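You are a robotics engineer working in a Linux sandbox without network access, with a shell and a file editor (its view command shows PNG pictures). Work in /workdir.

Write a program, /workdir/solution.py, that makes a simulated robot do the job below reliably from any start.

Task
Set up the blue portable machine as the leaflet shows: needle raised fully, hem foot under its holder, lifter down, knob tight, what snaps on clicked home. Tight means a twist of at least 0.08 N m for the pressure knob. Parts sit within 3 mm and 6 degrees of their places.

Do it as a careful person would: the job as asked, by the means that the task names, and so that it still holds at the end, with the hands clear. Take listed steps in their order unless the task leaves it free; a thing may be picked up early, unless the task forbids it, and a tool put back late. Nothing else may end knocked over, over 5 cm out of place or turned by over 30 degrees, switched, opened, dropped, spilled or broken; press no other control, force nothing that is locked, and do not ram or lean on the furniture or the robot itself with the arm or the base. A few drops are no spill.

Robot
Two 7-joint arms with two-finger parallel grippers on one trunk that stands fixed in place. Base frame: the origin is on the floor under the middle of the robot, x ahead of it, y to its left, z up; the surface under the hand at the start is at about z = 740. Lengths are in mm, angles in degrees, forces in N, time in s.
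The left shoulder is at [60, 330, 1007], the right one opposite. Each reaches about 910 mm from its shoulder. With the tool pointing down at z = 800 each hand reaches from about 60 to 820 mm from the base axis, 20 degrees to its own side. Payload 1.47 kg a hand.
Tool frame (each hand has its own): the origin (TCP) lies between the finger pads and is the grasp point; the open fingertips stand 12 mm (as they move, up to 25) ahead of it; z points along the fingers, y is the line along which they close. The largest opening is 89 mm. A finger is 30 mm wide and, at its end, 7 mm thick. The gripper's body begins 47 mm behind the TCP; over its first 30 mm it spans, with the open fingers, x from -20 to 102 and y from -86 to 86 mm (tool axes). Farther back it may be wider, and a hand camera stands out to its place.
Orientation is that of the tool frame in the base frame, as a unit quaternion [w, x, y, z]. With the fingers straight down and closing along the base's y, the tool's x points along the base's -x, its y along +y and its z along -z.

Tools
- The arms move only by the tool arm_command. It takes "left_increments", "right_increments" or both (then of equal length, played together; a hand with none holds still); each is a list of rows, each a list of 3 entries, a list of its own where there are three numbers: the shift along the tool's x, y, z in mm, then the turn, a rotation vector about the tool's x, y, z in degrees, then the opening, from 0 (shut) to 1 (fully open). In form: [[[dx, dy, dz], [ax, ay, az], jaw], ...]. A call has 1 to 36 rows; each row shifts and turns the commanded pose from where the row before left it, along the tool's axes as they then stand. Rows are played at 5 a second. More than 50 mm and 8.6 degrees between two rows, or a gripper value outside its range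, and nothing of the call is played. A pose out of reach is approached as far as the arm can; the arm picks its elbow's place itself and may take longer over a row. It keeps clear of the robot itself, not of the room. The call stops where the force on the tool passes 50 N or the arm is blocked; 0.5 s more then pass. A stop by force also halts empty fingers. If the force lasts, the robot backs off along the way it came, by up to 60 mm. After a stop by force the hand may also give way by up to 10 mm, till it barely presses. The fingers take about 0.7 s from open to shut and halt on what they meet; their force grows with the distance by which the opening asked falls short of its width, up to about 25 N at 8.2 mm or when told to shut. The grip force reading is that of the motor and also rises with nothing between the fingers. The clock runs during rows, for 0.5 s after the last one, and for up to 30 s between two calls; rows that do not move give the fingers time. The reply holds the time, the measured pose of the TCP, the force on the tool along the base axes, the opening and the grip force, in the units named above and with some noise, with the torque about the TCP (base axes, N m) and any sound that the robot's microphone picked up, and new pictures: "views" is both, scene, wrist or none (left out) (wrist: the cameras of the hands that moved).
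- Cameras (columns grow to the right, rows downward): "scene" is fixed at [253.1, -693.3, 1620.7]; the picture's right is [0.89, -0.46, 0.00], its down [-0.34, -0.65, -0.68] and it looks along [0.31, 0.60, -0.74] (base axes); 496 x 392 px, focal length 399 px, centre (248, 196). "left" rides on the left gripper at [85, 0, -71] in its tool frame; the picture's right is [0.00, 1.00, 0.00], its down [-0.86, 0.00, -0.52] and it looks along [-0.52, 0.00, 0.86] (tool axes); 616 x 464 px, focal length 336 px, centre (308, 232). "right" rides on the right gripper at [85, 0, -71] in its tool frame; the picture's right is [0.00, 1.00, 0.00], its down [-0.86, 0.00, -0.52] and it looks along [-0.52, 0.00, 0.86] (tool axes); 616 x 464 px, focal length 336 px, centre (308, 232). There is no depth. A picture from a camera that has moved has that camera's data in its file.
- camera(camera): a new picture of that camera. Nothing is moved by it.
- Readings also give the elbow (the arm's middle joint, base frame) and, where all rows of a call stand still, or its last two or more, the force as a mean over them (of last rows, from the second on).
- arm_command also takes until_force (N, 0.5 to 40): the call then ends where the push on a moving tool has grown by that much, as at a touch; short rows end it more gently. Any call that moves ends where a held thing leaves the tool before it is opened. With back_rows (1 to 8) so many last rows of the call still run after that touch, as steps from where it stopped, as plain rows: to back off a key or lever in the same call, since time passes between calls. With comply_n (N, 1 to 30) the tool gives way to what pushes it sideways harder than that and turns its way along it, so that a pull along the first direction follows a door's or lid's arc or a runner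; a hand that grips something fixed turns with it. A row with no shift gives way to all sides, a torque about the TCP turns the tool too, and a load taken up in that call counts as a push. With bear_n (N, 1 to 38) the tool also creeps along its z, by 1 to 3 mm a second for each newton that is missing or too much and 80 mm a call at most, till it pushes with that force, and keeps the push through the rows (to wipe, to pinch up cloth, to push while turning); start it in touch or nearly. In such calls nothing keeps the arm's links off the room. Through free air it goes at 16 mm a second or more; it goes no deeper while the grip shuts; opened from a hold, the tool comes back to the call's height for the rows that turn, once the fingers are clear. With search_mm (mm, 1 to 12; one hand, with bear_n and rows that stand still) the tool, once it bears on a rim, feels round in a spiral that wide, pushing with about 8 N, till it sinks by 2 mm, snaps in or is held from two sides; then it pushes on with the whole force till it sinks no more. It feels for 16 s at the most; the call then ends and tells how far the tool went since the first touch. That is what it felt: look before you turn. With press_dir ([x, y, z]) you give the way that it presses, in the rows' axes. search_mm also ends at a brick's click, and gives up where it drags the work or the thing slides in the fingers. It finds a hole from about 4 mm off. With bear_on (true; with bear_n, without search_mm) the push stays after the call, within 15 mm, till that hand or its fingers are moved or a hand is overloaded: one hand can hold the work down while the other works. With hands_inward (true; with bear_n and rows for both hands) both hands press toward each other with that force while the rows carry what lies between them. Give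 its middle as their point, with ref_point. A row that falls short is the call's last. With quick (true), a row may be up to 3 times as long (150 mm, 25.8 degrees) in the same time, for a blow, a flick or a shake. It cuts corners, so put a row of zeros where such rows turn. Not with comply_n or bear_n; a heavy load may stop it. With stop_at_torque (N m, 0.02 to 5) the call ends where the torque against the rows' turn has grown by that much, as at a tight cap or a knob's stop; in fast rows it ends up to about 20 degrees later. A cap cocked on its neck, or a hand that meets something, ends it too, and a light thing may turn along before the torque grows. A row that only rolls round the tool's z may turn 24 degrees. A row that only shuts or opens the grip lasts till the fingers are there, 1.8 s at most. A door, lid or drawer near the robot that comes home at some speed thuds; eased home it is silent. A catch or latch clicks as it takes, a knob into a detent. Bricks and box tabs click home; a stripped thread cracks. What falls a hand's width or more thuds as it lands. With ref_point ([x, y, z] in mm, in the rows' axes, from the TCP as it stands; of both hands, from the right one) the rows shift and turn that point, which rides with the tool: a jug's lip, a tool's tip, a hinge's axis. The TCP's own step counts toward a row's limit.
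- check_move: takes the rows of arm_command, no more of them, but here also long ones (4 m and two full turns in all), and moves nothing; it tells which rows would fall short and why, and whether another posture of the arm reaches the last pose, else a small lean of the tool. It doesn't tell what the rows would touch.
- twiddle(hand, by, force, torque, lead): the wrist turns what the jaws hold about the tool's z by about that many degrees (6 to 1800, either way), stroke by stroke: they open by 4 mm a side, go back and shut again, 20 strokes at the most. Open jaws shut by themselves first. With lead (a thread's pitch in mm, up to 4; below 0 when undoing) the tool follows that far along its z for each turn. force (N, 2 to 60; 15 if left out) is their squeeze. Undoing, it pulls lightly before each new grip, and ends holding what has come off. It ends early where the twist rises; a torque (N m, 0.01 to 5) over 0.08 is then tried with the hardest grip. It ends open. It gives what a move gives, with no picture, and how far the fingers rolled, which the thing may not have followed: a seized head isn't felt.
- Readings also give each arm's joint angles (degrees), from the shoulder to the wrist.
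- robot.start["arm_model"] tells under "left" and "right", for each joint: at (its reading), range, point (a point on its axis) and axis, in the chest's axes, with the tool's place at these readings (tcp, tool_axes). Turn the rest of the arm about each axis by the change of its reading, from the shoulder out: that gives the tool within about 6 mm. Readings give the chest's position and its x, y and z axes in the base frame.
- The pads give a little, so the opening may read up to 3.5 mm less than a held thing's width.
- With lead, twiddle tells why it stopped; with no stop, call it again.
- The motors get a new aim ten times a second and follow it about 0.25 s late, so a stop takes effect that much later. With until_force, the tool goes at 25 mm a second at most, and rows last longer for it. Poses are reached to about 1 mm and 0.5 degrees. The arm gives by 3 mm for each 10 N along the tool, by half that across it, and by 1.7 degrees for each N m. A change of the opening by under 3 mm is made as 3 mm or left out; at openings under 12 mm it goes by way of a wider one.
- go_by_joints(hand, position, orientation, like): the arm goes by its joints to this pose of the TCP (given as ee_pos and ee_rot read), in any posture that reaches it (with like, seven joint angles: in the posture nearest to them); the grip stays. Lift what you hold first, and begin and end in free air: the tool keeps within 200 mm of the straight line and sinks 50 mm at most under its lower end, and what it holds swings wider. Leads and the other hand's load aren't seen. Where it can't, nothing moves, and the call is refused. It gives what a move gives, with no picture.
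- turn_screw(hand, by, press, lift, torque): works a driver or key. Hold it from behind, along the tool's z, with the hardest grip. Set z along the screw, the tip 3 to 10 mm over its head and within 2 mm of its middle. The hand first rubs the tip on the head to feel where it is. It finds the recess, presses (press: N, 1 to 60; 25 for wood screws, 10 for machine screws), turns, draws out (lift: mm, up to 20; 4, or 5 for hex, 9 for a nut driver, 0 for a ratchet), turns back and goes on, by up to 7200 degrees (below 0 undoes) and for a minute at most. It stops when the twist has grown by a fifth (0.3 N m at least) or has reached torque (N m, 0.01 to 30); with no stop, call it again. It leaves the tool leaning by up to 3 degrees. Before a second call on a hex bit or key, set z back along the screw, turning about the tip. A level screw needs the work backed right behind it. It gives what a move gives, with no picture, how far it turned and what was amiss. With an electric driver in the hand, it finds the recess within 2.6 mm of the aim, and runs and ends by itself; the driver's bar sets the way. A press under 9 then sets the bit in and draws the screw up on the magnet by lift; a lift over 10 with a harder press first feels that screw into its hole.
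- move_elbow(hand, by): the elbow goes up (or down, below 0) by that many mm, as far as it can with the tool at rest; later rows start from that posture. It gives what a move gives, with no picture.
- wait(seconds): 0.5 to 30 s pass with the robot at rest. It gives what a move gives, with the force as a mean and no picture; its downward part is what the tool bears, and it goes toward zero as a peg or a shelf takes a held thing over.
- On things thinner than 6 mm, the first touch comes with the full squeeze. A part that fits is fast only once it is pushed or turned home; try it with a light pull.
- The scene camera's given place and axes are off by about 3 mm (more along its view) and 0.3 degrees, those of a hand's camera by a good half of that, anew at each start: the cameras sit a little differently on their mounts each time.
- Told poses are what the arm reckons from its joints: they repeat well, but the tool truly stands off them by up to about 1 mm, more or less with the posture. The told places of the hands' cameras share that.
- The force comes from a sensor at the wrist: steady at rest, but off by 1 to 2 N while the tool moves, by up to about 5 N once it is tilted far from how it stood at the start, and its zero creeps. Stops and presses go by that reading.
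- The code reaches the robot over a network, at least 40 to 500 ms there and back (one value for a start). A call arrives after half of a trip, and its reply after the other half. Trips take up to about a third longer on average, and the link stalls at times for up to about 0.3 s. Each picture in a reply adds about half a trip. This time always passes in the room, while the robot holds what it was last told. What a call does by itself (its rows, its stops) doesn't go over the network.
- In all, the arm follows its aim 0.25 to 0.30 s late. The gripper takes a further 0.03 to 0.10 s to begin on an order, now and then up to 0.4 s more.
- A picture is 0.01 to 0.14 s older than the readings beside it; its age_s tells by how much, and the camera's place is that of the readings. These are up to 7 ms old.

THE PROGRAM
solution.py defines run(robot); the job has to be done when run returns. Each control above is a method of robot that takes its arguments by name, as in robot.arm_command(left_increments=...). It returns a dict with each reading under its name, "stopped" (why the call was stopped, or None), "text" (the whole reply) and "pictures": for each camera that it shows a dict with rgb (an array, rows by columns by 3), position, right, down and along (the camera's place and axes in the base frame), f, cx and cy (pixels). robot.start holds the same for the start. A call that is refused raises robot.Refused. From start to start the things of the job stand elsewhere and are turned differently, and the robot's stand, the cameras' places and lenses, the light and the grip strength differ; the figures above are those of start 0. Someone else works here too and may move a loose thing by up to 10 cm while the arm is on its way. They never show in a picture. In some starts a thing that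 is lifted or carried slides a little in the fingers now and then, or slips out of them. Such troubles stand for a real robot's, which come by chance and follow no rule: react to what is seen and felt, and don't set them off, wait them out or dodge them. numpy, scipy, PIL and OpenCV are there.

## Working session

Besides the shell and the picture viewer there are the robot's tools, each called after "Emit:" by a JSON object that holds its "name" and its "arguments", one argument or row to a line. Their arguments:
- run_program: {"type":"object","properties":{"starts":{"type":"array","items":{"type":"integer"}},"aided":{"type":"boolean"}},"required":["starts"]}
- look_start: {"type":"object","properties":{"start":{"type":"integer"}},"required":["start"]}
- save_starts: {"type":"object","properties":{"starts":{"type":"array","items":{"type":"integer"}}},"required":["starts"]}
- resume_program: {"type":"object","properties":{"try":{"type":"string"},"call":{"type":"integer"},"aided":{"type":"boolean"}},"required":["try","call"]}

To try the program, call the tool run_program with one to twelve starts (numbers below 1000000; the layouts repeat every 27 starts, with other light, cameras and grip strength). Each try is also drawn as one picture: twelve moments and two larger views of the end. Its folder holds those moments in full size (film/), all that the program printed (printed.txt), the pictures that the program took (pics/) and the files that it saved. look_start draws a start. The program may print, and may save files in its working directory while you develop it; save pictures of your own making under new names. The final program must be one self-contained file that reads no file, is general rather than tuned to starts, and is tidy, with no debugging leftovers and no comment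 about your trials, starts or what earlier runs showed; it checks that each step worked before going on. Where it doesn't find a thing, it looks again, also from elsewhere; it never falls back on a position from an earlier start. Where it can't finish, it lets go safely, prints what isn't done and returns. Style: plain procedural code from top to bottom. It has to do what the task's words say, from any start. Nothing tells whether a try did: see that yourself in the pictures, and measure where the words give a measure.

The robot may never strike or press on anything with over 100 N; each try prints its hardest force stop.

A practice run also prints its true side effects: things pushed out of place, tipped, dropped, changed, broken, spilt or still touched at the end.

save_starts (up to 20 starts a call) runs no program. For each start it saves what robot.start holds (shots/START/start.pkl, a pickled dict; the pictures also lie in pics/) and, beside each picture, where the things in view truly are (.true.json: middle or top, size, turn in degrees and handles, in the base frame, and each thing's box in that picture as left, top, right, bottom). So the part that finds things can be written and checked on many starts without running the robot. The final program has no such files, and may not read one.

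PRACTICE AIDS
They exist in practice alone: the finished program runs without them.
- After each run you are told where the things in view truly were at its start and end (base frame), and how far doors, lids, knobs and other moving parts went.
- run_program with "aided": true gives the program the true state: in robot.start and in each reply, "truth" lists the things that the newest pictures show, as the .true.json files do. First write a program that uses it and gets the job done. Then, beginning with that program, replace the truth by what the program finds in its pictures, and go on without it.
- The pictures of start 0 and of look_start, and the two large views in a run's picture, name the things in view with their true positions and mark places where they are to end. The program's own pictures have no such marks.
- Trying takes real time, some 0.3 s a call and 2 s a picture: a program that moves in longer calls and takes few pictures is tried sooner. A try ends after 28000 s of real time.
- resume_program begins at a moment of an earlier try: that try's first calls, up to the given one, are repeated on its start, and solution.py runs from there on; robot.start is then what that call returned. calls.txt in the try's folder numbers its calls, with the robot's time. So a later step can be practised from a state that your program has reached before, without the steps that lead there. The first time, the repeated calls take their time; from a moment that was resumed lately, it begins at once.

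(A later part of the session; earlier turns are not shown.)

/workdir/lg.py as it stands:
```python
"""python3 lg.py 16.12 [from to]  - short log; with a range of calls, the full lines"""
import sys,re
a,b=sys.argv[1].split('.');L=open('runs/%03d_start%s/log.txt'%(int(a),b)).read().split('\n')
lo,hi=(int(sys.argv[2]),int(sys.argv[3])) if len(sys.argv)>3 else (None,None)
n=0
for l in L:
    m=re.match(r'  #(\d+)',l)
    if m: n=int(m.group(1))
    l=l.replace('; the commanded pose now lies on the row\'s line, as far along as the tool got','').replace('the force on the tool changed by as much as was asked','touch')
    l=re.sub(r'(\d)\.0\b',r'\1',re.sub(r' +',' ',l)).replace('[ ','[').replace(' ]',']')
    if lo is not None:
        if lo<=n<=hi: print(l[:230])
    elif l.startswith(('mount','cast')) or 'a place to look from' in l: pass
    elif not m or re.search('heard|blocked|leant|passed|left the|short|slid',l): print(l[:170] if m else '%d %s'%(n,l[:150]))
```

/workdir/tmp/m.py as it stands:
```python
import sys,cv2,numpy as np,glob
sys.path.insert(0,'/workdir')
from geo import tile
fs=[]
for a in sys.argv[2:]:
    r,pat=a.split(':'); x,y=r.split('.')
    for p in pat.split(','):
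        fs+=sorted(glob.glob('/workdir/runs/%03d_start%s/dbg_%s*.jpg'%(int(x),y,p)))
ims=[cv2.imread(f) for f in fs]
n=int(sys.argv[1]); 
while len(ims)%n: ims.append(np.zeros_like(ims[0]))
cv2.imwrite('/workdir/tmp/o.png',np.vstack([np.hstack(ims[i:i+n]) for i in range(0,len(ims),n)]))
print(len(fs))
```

```bash
cd /workdir; cat src/d_move.py src/e_world.py
```

```text
# ---------------------------------------------------------------- moving

def note(reply):
    for hand in HANDS:
        if hand + '_ee_pos' in reply:
            w, x, y, z = reply[hand + '_ee_rot']
            S[hand].update(T=pose(reply[hand + '_ee_pos'], Rotation.from_quat([x, y, z, w]).as_matrix()),
                           joints=np.array(reply[hand + '_joint angles'], float),
                           force=np.array(reply[hand + '_ft_force'], float),
                           torque=np.array(reply[hand + '_ft_torque'], float),
                           width=float(reply[hand + '_grip_width']))
    sounds = ' '.join(reply['text'].split('heard:')[1:])
    S['clicks'] += any(word in sounds for word in ('click', 'snap', 'pop'))
    return reply


def here(hand):
    return S[hand]['T']


def other(hand):
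    return HANDS[hand == 'left']


def play(hand, rows, **options):
    """Play rows of shift and turn with the opening that the hand was last told."""
    rows = [[list(map(float, r[:3])), list(map(float, r[3:])), float(S[hand]['jaw'] / WIDEST)] for r in rows]
    for k in range(0, len(rows), 36):
        reply = note(S['robot'].arm_command(**{hand + '_increments': rows[k:k + 36]}, **options))
        if reply['stopped']:
            break
    return reply


def glide(hand, *way, step=20.0, degrees=6.0, rest=0, **options):
    """Take the tool straight through these poses; step is the length of a row."""
    rows, last = [], here(hand)
    for T in way:
        for P in between(last, T, step, degrees):
            D, last = inv(last) @ P, P
            rows.append(np.r_[D[:3, 3], rotvec(D[:3, :3])])
    return play(hand, rows + [np.zeros(6)] * rest, **options)


def upset(hand, stopped):
    """The trouble that a stop in free air means; a posture in which the arm met something is shunned from then on."""
    if 'blocked' in stopped or 'leant on' in stopped:
        S['sore'].append(S[hand]['joints'])
    return Trouble(stopped) if 'held thing' in stopped else Moved(stopped)


def go(hand, *way, **options):
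    """Glide through free air."""
    reply = glide(hand, *way, **options)
    stopped = reply['stopped'] or ('leant on' in reply['text'] and 'the arm leant on something')
    if not stopped and np.linalg.norm(here(hand)[:3, 3] - way[-1][:3, 3]) > 3:
        stopped = glide(hand, way[-1], step=5, rest=1, until_force=6)['stopped']
    if stopped:
        raise upset(hand, stopped)


def settle(hand, T, loose=0 * X):
    """Bring the tool, which is close by, to T within a few tenths of a millimetre, unless something resists.

    Along the direction loose, and in its turn, it then need not be as exact."""
    idle = S[hand]['force']
    for _ in range(8 if loose.any() else 5):
        D = inv(here(hand)) @ T
        miss, off = np.r_[D[:3, 3], rotvec(D[:3, :3])], T[:3, 3] - here(hand)[:3, 3]
        error = np.abs(np.r_[off - 0.6 * (off @ loose) * loose, 0.5 * miss[3:]]).max()
        if not 0.35 < error < 3.5 or np.linalg.norm(S[hand]['force'] - idle) > 2.5:
            return
        play(hand, [0.6 * miss, np.zeros(6)])


def feel(hand, T, force, step=3.0):
    """Glide to T or until the push has grown by the force, and end without pushing; tells whether it has."""
    stopped = glide(hand, T, step=step, degrees=3, until_force=force)['stopped']
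    if stopped and 'force on the tool' not in stopped:
        raise upset(hand, stopped)
    short = here(hand)[:3, 3] - T[:3, 3]
    if not stopped and np.linalg.norm(short) > 2:
        glide(hand, shifted(here(hand), short), step=8)
    return bool(stopped)


def feel_round(hand):
    """Bear on a rim and feel round for the way in, then ease off."""
    down = (-Z @ here(hand)[:3, :3]).tolist()
    play(hand, [np.zeros(6)] * 6, bear_n=10, press_dir=down, search_mm=4)
    play(hand, [np.zeros(6)] * 5, bear_n=1, press_dir=down)


def lift(hand, by, step=12.0):
    go(hand, shifted(here(hand), by * Z), step=step)


def jaws(hand, width):
    S[hand]['jaw'] = min(width, WIDEST)
    play(hand, [np.zeros(6)] * 2)
    return S[hand]['width']


# ---------------------------------------------------------------- planning

def load_balls(hand):
    """What the hand holds, as balls in the tool's frame."""
    held = S[hand]['held']
    if not held:
        return []
    x, y, z = PARTS[held['kind']]['size']
    r = min(x, y, max(z / 2, 7))
    spread = [np.linspace(r - half, half - r, int(half / r + 0.9)) if half > r else [0] for half in (x, y, z / 2)]
    centres = at(inv(held['G']), [(a, b, c + z / 2) for a in spread[0] for b in spread[1] for c in spread[2]])
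    return np.c_[centres, np.full(len(centres), r * 1.15)]


def clearances(hand, joints, blocks, width, load=()):
    """For rows of joint angles, the arm's balls and each one's distance from the blocks and from the other arm at rest."""
    centres, radii = arm_balls(hand, joints, width, load)
    theirs, their_radii = arm_balls(other(hand), S[other(hand)]['rest'], WIDEST)
    away = np.linalg.norm(centres[:, :, None] - theirs[0, FINGERS::2], axis=-1) - their_radii[FINGERS::2]
    return centres, np.minimum(gaps(centres, radii, blocks), away.min(2) - radii - 30)


def hand_room(way, width, blocks, fingers):
    """The least distance of the hand from the blocks at these poses; with fingers, of those too, leaving out table and trays."""
    balls = hand_balls(width)
    centres = np.array([at(T, balls[:, :3]) for T in way])
    room = gaps(centres[:, FINGERS:], balls[FINGERS:, 3], blocks).min()
    return min(room, 3 + gaps(centres[:, :FINGERS], balls[:FINGERS, 3], blocks[1 + len(S['trays']):]).min()) if fingers else room


def way_strain(hand, joints, way, blocks):
    """For rows of joint angles at the first pose of a way, how awkward its worst point is."""
    worst = 0
    for T in [way[0]] + [P for A, B in zip(way, way[1:]) for P in between(A, B, 50, 20)]:
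        joints, miss = follow(hand, joints, T)
        gap = clearances(hand, joints, blocks, 0)[1][:, -ARM:]
        tight = np.interp(gap.min(1), (0, 12, 35), (450, 35, 0)) + 8 * np.maximum(0, 35 - gap[:, -3:].min(1))
        sore = 400 * np.any([np.abs(joints - q).max(1) < 20 for q in S['sore']], 0)
        worst = np.maximum(worst, strain(hand, joints) + NEVER * ((miss > 1.5) | (gap.min(1) < 0)) + tight + sore)
    return worst


def best_posture(hand, way, blocks):
    """The posture at the first pose from which the arm best follows the others, and how awkward that is."""
    start = postures(hand, way[0])
    if not len(start):
        return None, np.inf
    cost = strain(hand, start) + 0.04 * np.abs(start - S[hand]['joints']).sum(1)
    cost += 0.15 * max(0, -way[-1][1, 3] * np.sign(SHOULDER[hand][1]))
    cost += 3 * np.maximum(0, 10 - clearances(hand, start, blocks, 0)[1][:, -ARM:].min(1))
    keep = np.argsort(cost)[:90:2]
    cost = 0.5 * cost[keep] + way_strain(hand, start[keep], way, blocks)
    return start[keep][cost.argmin()], cost.min()


def choose(options, fingers=True):
    """The best of the options with its posture, or None if none will do.

    Each is a dict with hand, way, width and cost, and maybe a last test, the room (margin) that the hand needs,
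    the thing that it reaches for, and the opening (gape) with which it looks from the first pose."""
    best, blocks = None, {}
    queue = [(option['cost'], k, False) for k, option in enumerate(options)]
    heapq.heapify(queue)
    while queue and queue[0][0] < (best['cost'] - 15 if best else NEVER):
        cost, k, has_room = heapq.heappop(queue)
        option = options[k]
        hand, way, thing = option['hand'], option['way'], option.get('thing')
        if id(thing) not in blocks:
            blocks[id(thing)] = obstacles(thing)
        if has_room:
            joints, more = best_posture(hand, way, blocks[id(thing)])
            if cost + more < (best['cost'] if best else NEVER) and option.get('test', lambda option: True)(option):
                best = dict(option, joints=joints, cost=cost + more)
        else:
            room = hand_room(way, option['width'], blocks[id(thing)], fingers)
            room = min(room, hand_room(way[:1], option['gape'], blocks[id(thing)], True)) if 'gape' in option else room
            heapq.heappush(queue, (cost + 5 * max(0, 15 - room) + NEVER * (room < option.get('margin', 2)), k, True))
    return best


def stepping_stones(hand, joints):
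    """Postures above and behind this one."""
    T, out = tool_pose(hand, joints), []
    inward = unit((SHOULDER[hand] - T[:3, 3]) * (1, 1, 0))
    for up, back in ((40, 0), (40, 90), (90, 0), (150, 60), (260, 60), (1120 - T[2, 3], 0), (1130 - T[2, 3], 170)):
        q = joints[None]
        for P in between(T, shifted(T, up * Z + back * inward), 40, 15):
            q, miss = follow(hand, q, P)
        if miss[0] < 2:
            out.append(q[0])
    return out


def bow(hand, a, b):
    """How far a point ahead of the tool strays from a straight line when the joints go evenly from a to b."""
    arm = links(hand, np.linspace(a, b, 13))
    points = arm['p'] + 80 * arm['R'][:, :, 2]
    return np.linalg.norm(points - np.linspace(points[0], points[-1], 13), axis=1).max()


def find_route(hand, goal, barred):
    """Postures that lead to the goal with the arm clear all the way, without the barred legs; None if there are none."""
    blocks, width, load, now = obstacles(), S[hand]['width'], load_balls(hand), S[hand]['joints']
    ends, room = clearances(hand, np.array([now, goal]), blocks, width, load)

    def clear(a, b):
        if any(min(np.abs(np.r_[a, b] - leg).max(), np.abs(np.r_[b, a] - leg).max()) < 3 for leg in barred):
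            return False
        joints = np.linspace(a, b, int(np.abs(b - a).max() / 2) + 3)
        if bow(hand, a, b) > 300:
            return False
        centres, gap = clearances(hand, joints, blocks, width, load)
        need = np.min([room[k] - 3 + 0.08 * np.linalg.norm(centres - ends[k], axis=-1) for k in (0, 1)], 0)
        return bool(np.all(gap > np.minimum(need, 25)))

    if clear(now, goal):
        return [goal]
    home = S[hand]['rest']
    trees = [[now]], [[goal]]
    hints = [stepping_stones(hand, q) + [home] for q in (now, goal)]
    for n in range(2000):
        near, far = trees[n % 2], trees[1 - n % 2]
        base = near[CHANCE.integers(len(near))][-1]
        q = base + CHANCE.normal(size=7) * CHANCE.choice([2, 6, 20]) + CHANCE.uniform(0, 0.3) ** 2 * 3 * (home - base)
        q = hints[n % 2].pop(0) if hints[n % 2] else q
        path = min(near, key=lambda path: np.linalg.norm(path[-1] - q))
        if strain(hand, q[None])[0] < NEVER and clear(path[-1], q):
            near.append(path + [q])
            for rest in sorted(far, key=lambda path: np.linalg.norm(path[-1] - q))[:2]:
                if clear(q, rest[-1]):
                    stones, route = (near[-1] + rest[::-1])[::1 - 2 * (n % 2)], []
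                    while len(stones) > 1:
                        stones = stones[next(k for k in range(len(stones) - 1, 0, -1) if k == 1 or clear(stones[0], stones[k])):]
                        route.append(stones[0])
                    return route
    return None


def take_leg(hand, goal):
    """Go evenly by the joints to a posture; tells whether the arm got there.

    With a load the robot takes only ways that are nearly straight, so the leg is cut into short ones,
    and the tool is led along those that it will not take."""
    start = S[hand]['joints']
    stray, swing = (25, 45) if S[hand]['held'] else (120, 360)
    stops = np.linspace(start, goal, int(max(np.sqrt(bow(hand, start, goal) / stray), np.abs(goal - start).max() / swing)) + 2)
    for last, joints in zip(stops, stops[1:]):
        T = tool_pose(hand, joints)
        x, y, z, w = Rotation.from_matrix(T[:3, :3]).as_quat()
        try:
            reply = note(S['robot'].go_by_joints(hand=hand, position=T[:3, 3].tolist(), orientation=[w, x, y, z], like=joints.tolist()))
            if reply['stopped']:
                raise upset(hand, reply['stopped'])
        except S['robot'].Refused:
            if not S[hand]['held']:
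                return False
            go(hand, *[tool_pose(hand, q) for q in np.linspace(last, joints, 4)[1:]], rest=1)
        arm, wanted = links(hand, S[hand]['joints']), links(hand, joints)
        if np.linalg.norm(arm['elbow'] - wanted['elbow']) > 90 or np.linalg.norm(arm['p'] - wanted['p']) > 10:
            return False
    return True


def travel(hand, goal):
    """Go to a posture by a clear route; tells whether that worked."""
    barred, S[hand]['way'] = [], None
    for _ in range(4):
        route = find_route(hand, goal, barred)
        if route is None:
            break
        for joints in route:
            start = S[hand]['joints']
            if not take_leg(hand, joints):
                barred += [np.r_[start, joints], np.r_[S[hand]['joints'], joints]]
                break
        else:
            return True
    return False


def park(hand):
    if np.abs(S[hand]['joints'] - S[hand]['rest']).max() > 15 and not travel(hand, S[hand]['rest']):
        raise Trouble('the %s arm does not get back to its rest' % hand)


def ready(plan):
    """Whether the tool is at the plan's first pose, in a posture that is about as good as the planned one."""
    hand, way = plan['hand'], plan['way']
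    now, planned = way_strain(hand, np.array([S[hand]['joints'], plan['joints']]), way, obstacles(plan.get('thing')))
    return np.all(np.abs(here(hand) - way[0]) < (0.05, 0.05, 0.05, 10)) and now < planned + 120


def begin_at(options, what, fingers=True):
    """Go to the first pose of the best option that the robot will go to, and give that option.

    After setbacks the choice is left more to chance, so that the same way is not tried over and over."""
    options = [dict(o, cost=o['cost'] + CHANCE.uniform(0, 40 * min(S['setbacks'], 4))) for o in options]
    for _ in range(4):
        plan = choose(options, fingers)
        if plan is None:
            break
        hand, first = plan['hand'], plan['way'][0]
        park(other(hand))
        if plan.get('gape', WIDEST) < S[hand]['jaw']:
            jaws(hand, plan['gape'])
        if not ready(plan):
            travel(hand, plan['joints'])
        if ready(plan):
            if plan.get('gape', 0) > S[hand]['jaw']:
                jaws(hand, plan['gape'])
            S[hand]['way'] = plan['way']
            return plan
        options = [o for o in options if o['hand'] != hand or np.any(np.abs(o['way'][0] - first) > (0.2, 0.2, 0.2, 30))]
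    raise Trouble('no arm reaches ' + what)


def back_out(hand):
    """Leave the last place of work by the way on which the tool came; what is stuck there is let go."""
    way, S[hand]['way'] = S[hand]['way'], None
    if way and len(way) > 1 and np.linalg.norm(here(hand)[:3, 3] - way[0][:3, 3]) > 10:
        if not S[hand]['held'] and S[hand]['jaw'] == 0 and S[hand]['width'] > 2:
            jaws(hand, S[hand]['width'] + 10)
        if glide(hand, way[1], step=5, degrees=3, until_force=10)['stopped'] and holding(hand):
            jaws(hand, S[hand]['width'] + 7)
            S[hand]['held'] = None
            glide(hand, way[1], step=5, degrees=3, until_force=10)
        glide(hand, way[0], step=5, degrees=3, until_force=10)


# ---------------------------------------------------------------- the machine and the room
# The machine's frame has its origin on the table under the middle of the bobbin pit, x to the back, y to the left.
# DECKS are the heights at which a loose part may lie, the table's and the machine's, with their bounds.

BED, TOP = 62.0, 237.0
STUD, WINDER = vec(56.4, 3.5, 238.8), vec(50.5, -221, 238.5)
SOCKETS = {'left': vec(56.6, -118.5, 247), 'right': vec(56.6, -172.7, 247)}
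WHEEL, LIFTER = vec(55, -285, 186), vec(64, -64, 150)
BODY = [(19, 92.5, -40, 39, 120, TOP), (19, 92.5, -256, 39, 163, TOP), (8, 92.5, -262, -173, 0, 163), (24, 86, -290, -256, 155, 217),
        (-33, 97, -262, 43, 0, BED), (-37, 101, -270, 102, 0, 12), (-17, 64, -76, -52, 145, 155), (42, 64, -8, 12, 70, 120)]
DECKS = {0: (-900, 900, -900, 900), 12: (-37, 101, 43, 102), BED: (-33, 97, -262, 100), TOP: (19, 92.5, -256, 39)}
WALLS = [(-900, 800, 552, 900, 0, 1500), (400, 800, -900, 900, 0, 1500)]
LEAFLET = pose((182, 0, 0), turn(Y, 35)), (0, 150, 118, 560, 0, 310)

TOP_LINES = np.vstack([line((x, -225, TOP), (x, 15, TOP), 40) for x in (18.8, 92.3)])
STUD_EDGES = arc(STUD, 8.8, 30)
WINDER_EDGES = arc(WINDER, 8.15, 28)
SOCKET_EDGES = {side: np.vstack([arc(p, 9, 30), arc(p, 3, 14)]) for side, p in SOCKETS.items()}
RECESS_EDGES = rectangle(-24.6, 24.6, -36.8, 36.8, BED, 2.5)
RING_EDGES = np.vstack([arc(vec(0, 0, 44.3), r, 44) for r in (20.7, 16.8)])
PLATE_EDGES = np.vstack([rectangle(26.4, 76, -32, 32, BED), rectangle(43.2, 45.2, -3.5, 3.5, BED, 1.2)]
                        + [rectangle(33.8, 61.2, s * 4.7, s * 7.05, BED, 2) for s in (1, -1)])
RAIL_EDGES = np.vstack([line((x, 48, z), (x, 93, z), 16) for x, z in ((54.4, 11.8), (54.4, 15.5), (56.2, 18), (71.8, 18))]
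                       + [line((57, 93.9, 18), (71, 93.9, 18), 6), line((-15, 101.4, 11.8), (85, 101.4, 11.8), 30)])
MARKS = np.vstack([TOP_LINES, STUD_EDGES, WINDER_EDGES, *SOCKET_EDGES.values(), RECESS_EDGES, RING_EDGES, PLATE_EDGES, RAIL_EDGES])


def obstacles(but=None):
    """The room as blocks; the table and the trays come first."""
    M = S['machine']
    if M is None:
        return [block(np.eye(4), 250, 1500, -1500, 1500, 0, 1020), block(np.eye(4), -500, 1500, 560, 900, 0, 2000)]
    blocks = [block(S['room'], -900, 800, -900, 900, -200, 0)] + [block(pose(p), -70, 70, -70, 70, 0, 10) for p in S['trays']]
    blocks += [block(S['room'], *wall) for wall in WALLS]
    studs = [(x - 9, x + 9, y - 9, y + 9, TOP, z) for (x, y, _), z in zip([STUD, WINDER, *SOCKETS.values()], (254, 256, 247, 247))]
    blocks += [block(M, *b) for b in BODY + studs] + [block(M @ LEAFLET[0], *LEAFLET[1])]
    things = [(t['kind'], t['T']) for t in S['things'] if t is not but] + [(kind, M @ T) for kind, T in S['fitted'] + S['placed']]
    for kind, T in things:
        blocks += [block(T, *box) for box in PARTS[kind]['boxes']]
    return blocks
```

```bash
cd /workdir; python3 lg.py 50.73 | grep -v '^  #' | cut -c1-220 | head -120; python3 tmp/m.py 4 50.73:011_loc,012_loc
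```

```text
11 machine [592.55, 86.02, 740, -0.25]
11 notice 7.4s extension(457,-62,740|10 0.96) case(499,367,741|0 0.78) foot(426,391,755|-17 0.77) cover(611,314,741|-120 0.73) felt(558,-351,750|0 0.71) 
15 notice 4.6s bobbin(467,300,744|0 1.00 red) extension(456,-62,740|10 0.96) knob(512,269,743|0 0.65)
18 notice 4.9s bobbin(410,320,744|0 0.99 ) bobbin(467,302,745|0 1.00 red) foot(427,388,759|-17 0.86) case(499,365,748|0 0.78) cover(611,306,745|-120 0.77
18 ===== wave hem foot call 18 t 39 cpu 18
19 begin_at the hem foot 0.5s ('left', 'cost 446', 'head 162 lean 10', [56, 6, -62, 133, 2, 53, 155])
21 notice 3.0s bobbin(466,302,744|0 1.00 red) bobbin(410,320,744|0 0.99 ) case(498,364,742|0 0.89) foot(426,388,755|-15 0.86)
21 locate foot [426.2 388.6 756. -0. 0. -15.6] 0.76 
24 locate foot [426.1 388.7 756. -0. 0. -17.] 0.70 
36  OTHER POSTURE [56, -5, -55, 138, -7, 52, 121] [52, -3, -45, 139, -1, 49, 76] [60, -4, -53, 139, -2, 49, 77]
37  OTHER POSTURE [60, -4, -53, 139, -2, 49, 77] [49, -2, -35, 140, 4, 45, 31] [63, -2, -50, 140, 3, 45, 32]
38  OTHER POSTURE [63, -2, -50, 140, 3, 45, 32] [46, -0, -25, 142, 9, 41, -13] [66, 0, -45, 141, 9, 41, -14]
41 begin_at a bare place on the table 0.5s ('left', 'cost 22', 'head -120 lean 10', [44, 3, -10, 144, 19, 34, -102])
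43 held moved [0.4 -0. -0.6 0. 0.2 0.] 0.66
50 begin_at the hem foot 0.4s ('left', 'cost 110', 'head 59 lean 67', [78, 43, -5, 102, -40, 91, 154])
52 notice 2.3s foot(368,82,748|59 0.86)
52 locate foot [371.5 88.2 740. -0. 0. 59.8] 0.75 
55 locate foot [371.7 88.3 740. -0. 0. 60.4] 0.76 
66 WAVE grip width 10.8 z 810
67  OTHER POSTURE [59, 15, -8, 121, -34, 77, 116] [40, -5, -5, 127, -24, 69, 80] [49, -5, -14, 127, -25, 70, 80]
71  OTHER POSTURE [27, -22, -8, 139, 23, 29, 3] [50, -0, -17, 140, 50, 4, -0] [38, -0, -4, 140, 52, 4, -2]
 #89 t152 l [450.4 82.1 851.6] F [0.2 0.1 -0.6] tz 0.02 w 0 travel heard: thud | stopped (left hand): the held thing left the tool
89 WAVE end after 34 s w 0
89 !! Trying again: stopped (left hand): the held thing left the tool; the commanded pose is now the measured one
94 notice 5.2s bobbin(468,300,745|0 1.00 red) bobbin(411,319,744|0 1.00 ) extension(457,-62,740|10 0.96) knob(512,268,745|0 0.66) cover(614,313,745|-119 
97 begin_at the hem foot 0.4s ('right', 'cost 286', 'head -28 lean 66', [67, 54, 2, 76, -69, 81, 130])
99 notice 2.2s foot(496,157,749|-28 0.56)
99 locate foot [499.4 156.7 740. 0. -0. -29.4] 0.53 
102 locate foot [499.3 156.7 740. 0. -0. -29.3] 0.46 
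112 WAVE grip width 14.5 z 809.2
135 held moved [1.2 -0. 0.4 0. -0.1 0.] 0.52
135 WAVE end after 39 s w 14.5
136  refused [59, 2, 26, 140, -82, 68, 140] [79, -4, 31, 143, -69, 75, 138] it found no way there; nothing moved
 #137 t236 r [186. 73.1 937.] F [-0.1 -0.5 -0.2] tz 0.00 w 14.5 right hand out of reach, approached as far as the arm can: row 6 (row 6: the arm would meet the robot's bo
 #138 t237 r [185.3 74.1 937.2] F [-0.1 -0.6 -0.4] tz 0.00 w 14.5 until_force=6 right hand out of reach, approached as far as the arm can: row 1 (row 1: the arm would mee
138  refused [66, -2, 35, 142, -73, 72, 138] [66, -9, 35, 141, -69, 70, 131] it found no way there; nothing moved
139  refused [26, -26, 70, 143, -55, 54, 123] [52, -15, 51, 143, -62, 64, 130] it found no way there; nothing moved
 #140 t241 r [185.1 73.3 977.] F [-0.3 -0.4 -0.4] tz -0.00 w 14.5 right hand out of reach, approached as far as the arm can: row 1 (row 1: the arm would meet the robot's 
 #141 t242 r [185.1 73.3 977.] F [-0.2 -0.3 -0.4] tz 0.00 w 14.5 until_force=6 right hand out of reach, approached as far as the arm can: row 1 (row 1: the arm would meet
141  refused [26, -26, 70, 143, -55, 54, 123] [32, -29, 62, 142, -52, 55, 115] it found no way there; nothing moved
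 #142 t244 r [185.3 73.8 1002.8] F [0. -0.5 -0.5] tz -0.00 w 14.5 right hand out of reach, approached as far as the arm can: row 3 (row 3: the arm would meet the robot's 
 #143 t245 r [185.3 73.8 1002.5] F [-0.1 -0.6 -0.5] tz 0.01 w 14.5 until_force=6 right hand out of reach, approached as far as the arm can: row 1 (row 1: the arm would me
143 travel refused
143  refused [30, -28, 65, 142, -53, 54, 118] [50, -5, 54, 131, -60, 75, 130] it found no way there; nothing moved
 #144 t246 r [185.3 73.8 1002.5] F [0. -0.6 -0.4] tz -0.00 w 14.5 right hand out of reach, approached as far as the arm can: row 1 (row 1: the arm would meet the robot's 
 #145 t247 r [185.3 73.8 1002.5] F [0. -0.5 -0.5] tz 0.00 w 14.5 until_force=6 right hand out of reach, approached as far as the arm can: row 1 (row 1: the arm would meet
145  refused [30, -28, 65, 142, -53, 54, 118] [35, -31, 59, 140, -49, 56, 110] it found no way there; nothing moved
146  refused [41, -27, 54, 140, -54, 60, 113] [56, -4, 48, 130, -61, 78, 128] it found no way there; nothing moved
 #147 t250 r [185.8 73.2 1042.3] F [-0.1 -0.5 -0.4] tz -0.00 w 14.5 right hand out of reach, approached as far as the arm can: row 1 (row 1: the arm would meet the robot'
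 #148 t251 r [185.8 73.2 1042.3] F [0. -0.5 -0.4] tz 0.00 w 14.5 until_force=6 right hand out of reach, approached as far as the arm can: row 1 (row 1: the arm would meet
148  refused [41, -27, 54, 140, -54, 60, 113] [43, -30, 50, 137, -51, 61, 107] it found no way there; nothing moved
 #149 t255 r [185. 73.7 1075.4] F [-0.2 -0.4 -0.5] tz -0.00 w 14.5 right hand out of reach, approached as far as the arm can: row 3 (row 3: the arm would meet the robot's
 #150 t256 r [185. 73.7 1076.2] F [0. -0.5 -0.4] tz 0.00 w 14.5 until_force=6 right hand out of reach, approached as far as the arm can: row 2 (row 2: the arm would meet 
150  refused [161, -26, -48, 134, -79, 100, 123] [131, -11, -18, 129, -75, 99, 129] it found no way there; nothing moved
 #151 t257 r [185. 73.7 1076.1] F [0. -0.5 -0.4] tz 0.00 w 14.5 right hand out of reach, approached as far as the arm can: row 1 (row 1: the arm would meet the robot's bo
 #152 t258 r [185. 73.7 1076.1] F [-0.1 -0.3 -0.3] tz 0.00 w 14.5 until_force=6 right hand out of reach, approached as far as the arm can: row 1 (row 1: the arm would mee
152 travel refused
152  refused [161, -26, -48, 134, -79, 100, 123] [139, -7, -28, 121, -72, 101, 128] it found no way there; nothing moved
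 #153 t259 r [185. 73.7 1076.1] F [-0.1 -0.3 -0.3] tz 0.00 w 14.5 right hand out of reach, approached as far as the arm can: row 1 (row 1: the arm would meet the robot's 
 #154 t260 r [185. 73.7 1076.1] F [0.1 -0.3 -0.4] tz 0.01 w 14.5 until_force=6 right hand out of reach, approached as far as the arm can: row 1 (row 1: the arm would meet
154  refused [161, -26, -48, 134, -79, 100, 123] [160, -28, -44, 130, -79, 104, 118] it found no way there; nothing moved
 #155 t261 r [185. 73.7 1076.1] F [-0.2 -0.2 -0.3] tz 0.01 w 14.5 right hand out of reach, approached as far as the arm can: row 1 (row 1: the arm would meet the robot's 
 #156 t262 r [185. 73.7 1076.1] F [-0.2 -0.4 -0.4] tz 0.00 w 14.5 until_force=6 right hand out of reach, approached as far as the arm can: row 1 (row 1: the arm would mee
156  refused [161, -26, -48, 134, -79, 100, 123] [158, -40, -30, 141, -73, 117, 121] it found no way there; nothing moved
 #157 t264 r [185. 73.7 1076.1] F [-0.1 -0.4 -0.3] tz 0.00 w 14.5 right hand out of reach, approached as far as the arm can: row 1 (row 1: the arm would meet the robot's 
 #158 t264 r [185. 73.7 1076.1] F [-0.1 -0.4 -0.4] tz 0.01 w 14.5 until_force=6 right hand out of reach, approached as far as the arm can: row 1 (row 1: the arm would mee
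158  refused [161, -26, -48, 134, -79, 100, 123] [128, -6, -16, 124, -65, 102, 132] it found no way there; nothing moved
 #159 t266 r [185. 73.7 1076.1] F [-0.1 -0.4 -0.2] tz 0.01 w 14.5 right hand out of reach, approached as far as the arm can: row 1 (row 1: the arm would meet the robot's 
 #160 t267 r [185. 73.7 1076.1] F [-0.1 -0.3 -0.3] tz 0.00 w 14.5 until_force=6 right hand out of reach, approached as far as the arm can: row 1 (row 1: the arm would mee
160 travel refused
160  refused [161, -26, -48, 134, -79, 100, 123] [131, -7, -17, 124, -69, 99, 128] it found no way there; nothing moved
 #161 t268 r [185. 73.7 1076.1] F [-0.2 -0.5 -0.5] tz 0.01 w 14.5 right hand out of reach, approached as far as the arm can: row 1 (row 1: the arm would meet the robot's 
 #162 t269 r [185. 73.7 1076.1] F [-0.1 -0.4 -0.3] tz 0.01 w 14.5 until_force=6 right hand out of reach, approached as far as the arm can: row 1 (row 1: the arm would mee
162  refused [161, -26, -48, 134, -79, 100, 123] [160, -28, -44, 130, -79, 104, 118] it found no way there; nothing moved
 #163 t270 r [185. 73.7 1076.1] F [-0.2 -0.4 -0.2] tz 0.01 w 14.5 right hand out of reach, approached as far as the arm can: row 1 (row 1: the arm would meet the robot's 
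 #164 t271 r [185. 73.7 1076.1] F [-0.2 -0.5 -0.2] tz 0.00 w 14.5 until_force=6 right hand out of reach, approached as far as the arm can: row 1 (row 1: the arm would mee
164  refused [161, -26, -48, 134, -79, 100, 123] [131, -8, -17, 123, -69, 100, 126] it found no way there; nothing moved
 #165 t272 r [185. 73.7 1076.1] F [-0.1 -0.3 -0.4] tz 0.01 w 14.5 right hand out of reach, approached as far as the arm can: row 1 (row 1: the arm would meet the robot's 
 #166 t273 r [185. 73.7 1076.1] F [-0.3 -0.4 -0.3] tz 0.01 w 14.5 until_force=6 right hand out of reach, approached as far as the arm can: row 1 (row 1: the arm would mee
166  refused [161, -26, -48, 134, -79, 100, 123] [158, -40, -30, 141, -73, 117, 121] it found no way there; nothing moved
 #167 t274 r [185. 73.7 1076.1] F [-0.2 -0.4 -0.3] tz 0.01 w 14.5 right hand out of reach, approached as far as the arm can: row 1 (row 1: the arm would meet the robot's 
 #168 t275 r [185. 73.7 1076.1] F [-0.3 -0.4 -0.3] tz 0.00 w 14.5 until_force=6 right hand out of reach, approached as far as the arm can: row 1 (row 1: the arm would mee
168 travel refused
168 WAVE grip width 14.5 z 1076.1
 #180 t298 r [449.8 -19.4 899.9] F [-0.5 -0.7 -0.1] tz -0.00 w 0 travel heard: thud | stopped (right hand): the held thing left the tool
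180 WAVE end after 23 s w 0
180 !! Trying again: stopped (right hand): the held thing left the tool; the commanded pose is now the measured one
184 notice 4.5s extension(457,-62,739|10 0.96) foot(458,25,752|-66 0.76)
187 begin_at the hem foot 0.1s ('left', 'cost 185', 'head -66 lean 67', [50, 16, -40, 155, 119, 68, -162])
189 notice 2.0s foot(456,33,752|-64 0.76)
189 locate foot [459.5 25.7 740. 0. 0. -64.9] 0.73 
192 locate foot [459.2 26.5 740. 0. 0. -65.7] 0.72 
203 WAVE grip width 10.8 z 809.7
206  refused [62, -6, -26, 153, 107, 4, -97] [82, 14, -33, 148, 106, -24, -56] it found no way there; nothing moved
249 held moved [-0.3 0. -0.5 -0. 0.1 -0.] 0.64
249 WAVE end after 64 s w 10.8
250  refused [52, 5, -6, 137, 41, -21, -7] [27, -19, -2, 137, 19, 16, -1] it found no way there; nothing moved
255  refused [50, -17, 37, 143, -32, 82, 111] [67, -9, 48, 145, -41, 92, 146] it found no way there; nothing moved
 #256 t414 l [166.2 75.3 943.] F [0. 0.1 -1.1] tz 0.01 w 10.8 left hand out of reach, approached as far as the arm can: row 4 (row 4: the arm would meet the robot's body;
 #257 t415 l [166.4 75.4 943.1] F [-0.1 -0.1 -0.9] tz 0.01 w 10.8 until_force=6 left hand out of reach, approached as far as the arm can: row 1 (row 1: the arm would meet
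257  refused [54, -15, 49, 145, -36, 86, 129] [55, -21, 47, 142, -34, 89, 122] it found no way there; nothing moved
258  refused [71, -16, 32, 142, -37, 93, 126] [67, -9, 48, 145, -41, 92, 146] it found no way there; nothing moved
 #259 t418 l [166.5 75.4 982.9] F [0.2 0. -0.8] tz 0.01 w 10.8 left hand out of reach, approached as far as the arm can: row 1 (row 1: the arm would meet the robot's body
 #260 t419 l [166.5 75.4 982.9] F [0.3 0. -0.9] tz 0.01 w 10.8 until_force=6 left hand out of reach, approached as far as the arm can: row 1 (row 1: the arm would meet th
260  refused [71, -16, 32, 142, -37, 93, 126] [71, -20, 32, 139, -37, 97, 121] it found no way there; nothing moved
261  refused [95, -18, 10, 138, -41, 102, 126] [67, -9, 48, 145, -41, 92, 146] it found no way there; nothing moved
 #262 t422 l [166.5 75.3 1023.5] F [-0.2 0.1 -1.1] tz 0.01 w 10.8 left hand out of reach, approached as far as the arm can: row 1 (row 1: the arm would meet the robot's b
 #263 t423 l [166.5 75.3 1023.5] F [-0.2 0.2 -1.] tz 0.01 w 10.8 until_force=6 left hand out of reach, approached as far as the arm can: row 1 (row 1: the arm would meet 
263  refused [95, -17, 10, 138, -41, 102, 126] [95, -20, 10, 134, -41, 106, 121] it found no way there; nothing moved
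264  refused [114, -20, -6, 133, -44, 111, 125] [91, -14, 21, 139, -43, 101, 136] it found no way there; nothing moved
 #265 t427 l [166.2 75.9 1062.9] F [-0.2 0. -0.7] tz 0.01 w 10.8 left hand out of reach, approached as far as the arm can: row 1 (row 1: the arm would meet the robot's bo
 #266 t428 l [166.2 75.9 1062.9] F [-0.2 0. -0.8] tz 0.01 w 10.8 until_force=6 left hand out of reach, approached as far as the arm can: row 1 (row 1: the arm would meet 
266 travel refused
266  refused [114, -19, -6, 133, -44, 111, 125] [96, 21, -0, 109, -37, 107, 150] it found no way there; nothing moved
 #267 t431 l [174.3 -5.3 970.1] F [0.1 0.3 -1.] tz -0.00 w 10.8 left hand out of reach, approached as far as the arm can: row 9 (row 9: the arm would meet the robot's bod
 #268 t432 l [174.2 -5.2 970.2] F [0. 0.2 -0.9] tz 0.00 w 10.8 until_force=6 left hand out of reach, approached as far as the arm can: row 1 (row 1: the arm would meet th
269  refused [142, 16, -47, 112, -34, 106, 136] [119, 18, -24, 111, -35, 107, 143] it found no way there; nothing moved
 #270 t435 l [175.9 -9.9 993.8] F [0.1 0.2 -0.4] tz 0.01 w 10.8 left hand out of reach, approached as far as the arm can: row 2 (row 2: the arm would meet the other arm; 
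 #271 t436 l [175.8 -9.7 993.8] F [0.1 0.2 -0.8] tz 0.00 w 10.8 until_force=6 left hand out of reach, approached as far as the arm can: row 1 (row 1: the arm would meet t
272  refused [141, 16, -47, 109, -35, 110, 134] [119, 19, -23, 109, -36, 108, 142] it found no way there; nothing moved
2
```

View /workdir/tmp/o.png

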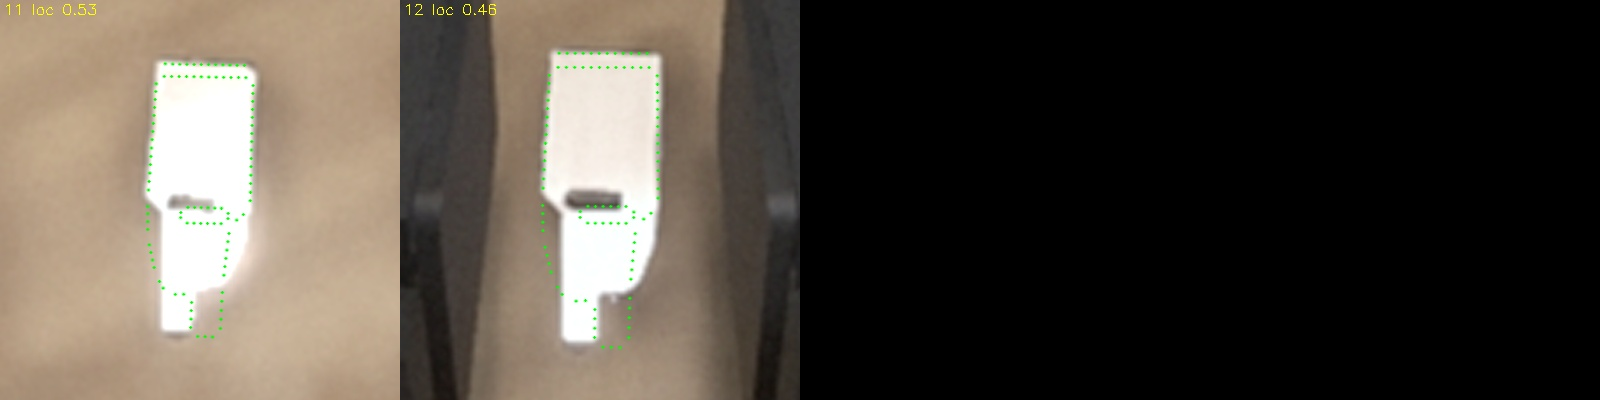

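```bash
cd /workdir; ls runs | tail -22; cat lg.py; cat sm.py; for d in runs/04[0-7]*; do for s in $d/*/; do f=$s/log.txt; [ -f $f ] || continue; awk -v s=$s '/^=====/{step=$0} /held thing left the tool/&&/^  #/{print s, step, "|", substr($0,1,70)} /has left the fingers/{print s, step, "| LEFT"}' $f; done; done | cut -c1-200
```

```text
047_start54
047_start55
047_start56
047_start64
047_start71
047_start73
047_start78
047_start84
048_start20
048_start57
048_start78
048_start84
049_start20
049_start30
049_start51
049_start57
049_start74
050_start1
050_start19
050_start46
050_start73
050_start8
"""python3 lg.py 16.12 [from to]  - short log; with a range of calls, the full lines"""
import sys,re
a,b=sys.argv[1].split('.');L=open('runs/%03d_start%s/log.txt'%(int(a),b)).read().split('\n')
lo,hi=(int(sys.argv[2]),int(sys.argv[3])) if len(sys.argv)>3 else (None,None)
n=0
for l in L:
    m=re.match(r'  #(\d+)',l)
    if m: n=int(m.group(1))
    l=l.replace('; the commanded pose now lies on the row\'s line, as far along as the tool got','').replace('the force on the tool changed by as much as was asked','touch')
    l=re.sub(r'(\d)\.0\b',r'\1',re.sub(r' +',' ',l)).replace('[ ','[').replace(' ]',']')
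    if lo is not None:
        if lo<=n<=hi: print(l[:230])
    elif l.startswith(('mount','cast')) or 'a place to look from' in l: pass
    elif not m or re.search('heard|blocked|leant|passed|left the|short|slid',l): print(l[:170] if m else '%d %s'%(n,l[:150]))
"""python3 sm.py 32 [starts] - one line for each step that was not plain"""
import sys,re,glob
for d in sorted(glob.glob('runs/%03d_start*'%int(sys.argv[1])),key=lambda d:int(d.split('start')[1])):
    n=d.split('start')[1]
    if sys.argv[2:] and n not in sys.argv[2:]: continue
    print('--',n)
    L=open(d+'/log.txt').read()
    for sec in L.split('=====')[1:]:
        ls=sec.split('\n'); head=re.sub(r' cpu.*|fit |call ','',ls[0]).strip(); out=[]; c=0
        for l in ls[1:]:
            m=re.match(r'  #(\d+)',l)
            if m: c=int(m.group(1))
            l=re.sub(' +',' ',l).replace('[ ','[')
            if l.startswith('!!'): out.append('%d %s'%(c,l[3:].replace('Trying again: ','').replace('; the commanded pose is now the measured one','')[:110]))
            elif m and re.search('blocked|leant|passed|thud|crack',l): out.append('%d %s'%(c,re.sub(r'.* w \S+','',l)[:80]))
            elif l.startswith('held moved') and max(abs(float(v)) for v in re.findall(r'-?\d+\.\d*',l)[:6])>3: out.append('%d %s'%(c,l[5:]))
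            elif l.startswith('gauged'): out.append(l)
            elif l.startswith('foot offset'): out.append(l[12:])
            elif l.startswith('begin_at a bare'): out.append('%d regrip'%c)
            elif l.startswith('travel refused'): out.append('%d noroute'%c)
        if out or 'END' in head: print(' ',head,'|',' | '.join(out))
```

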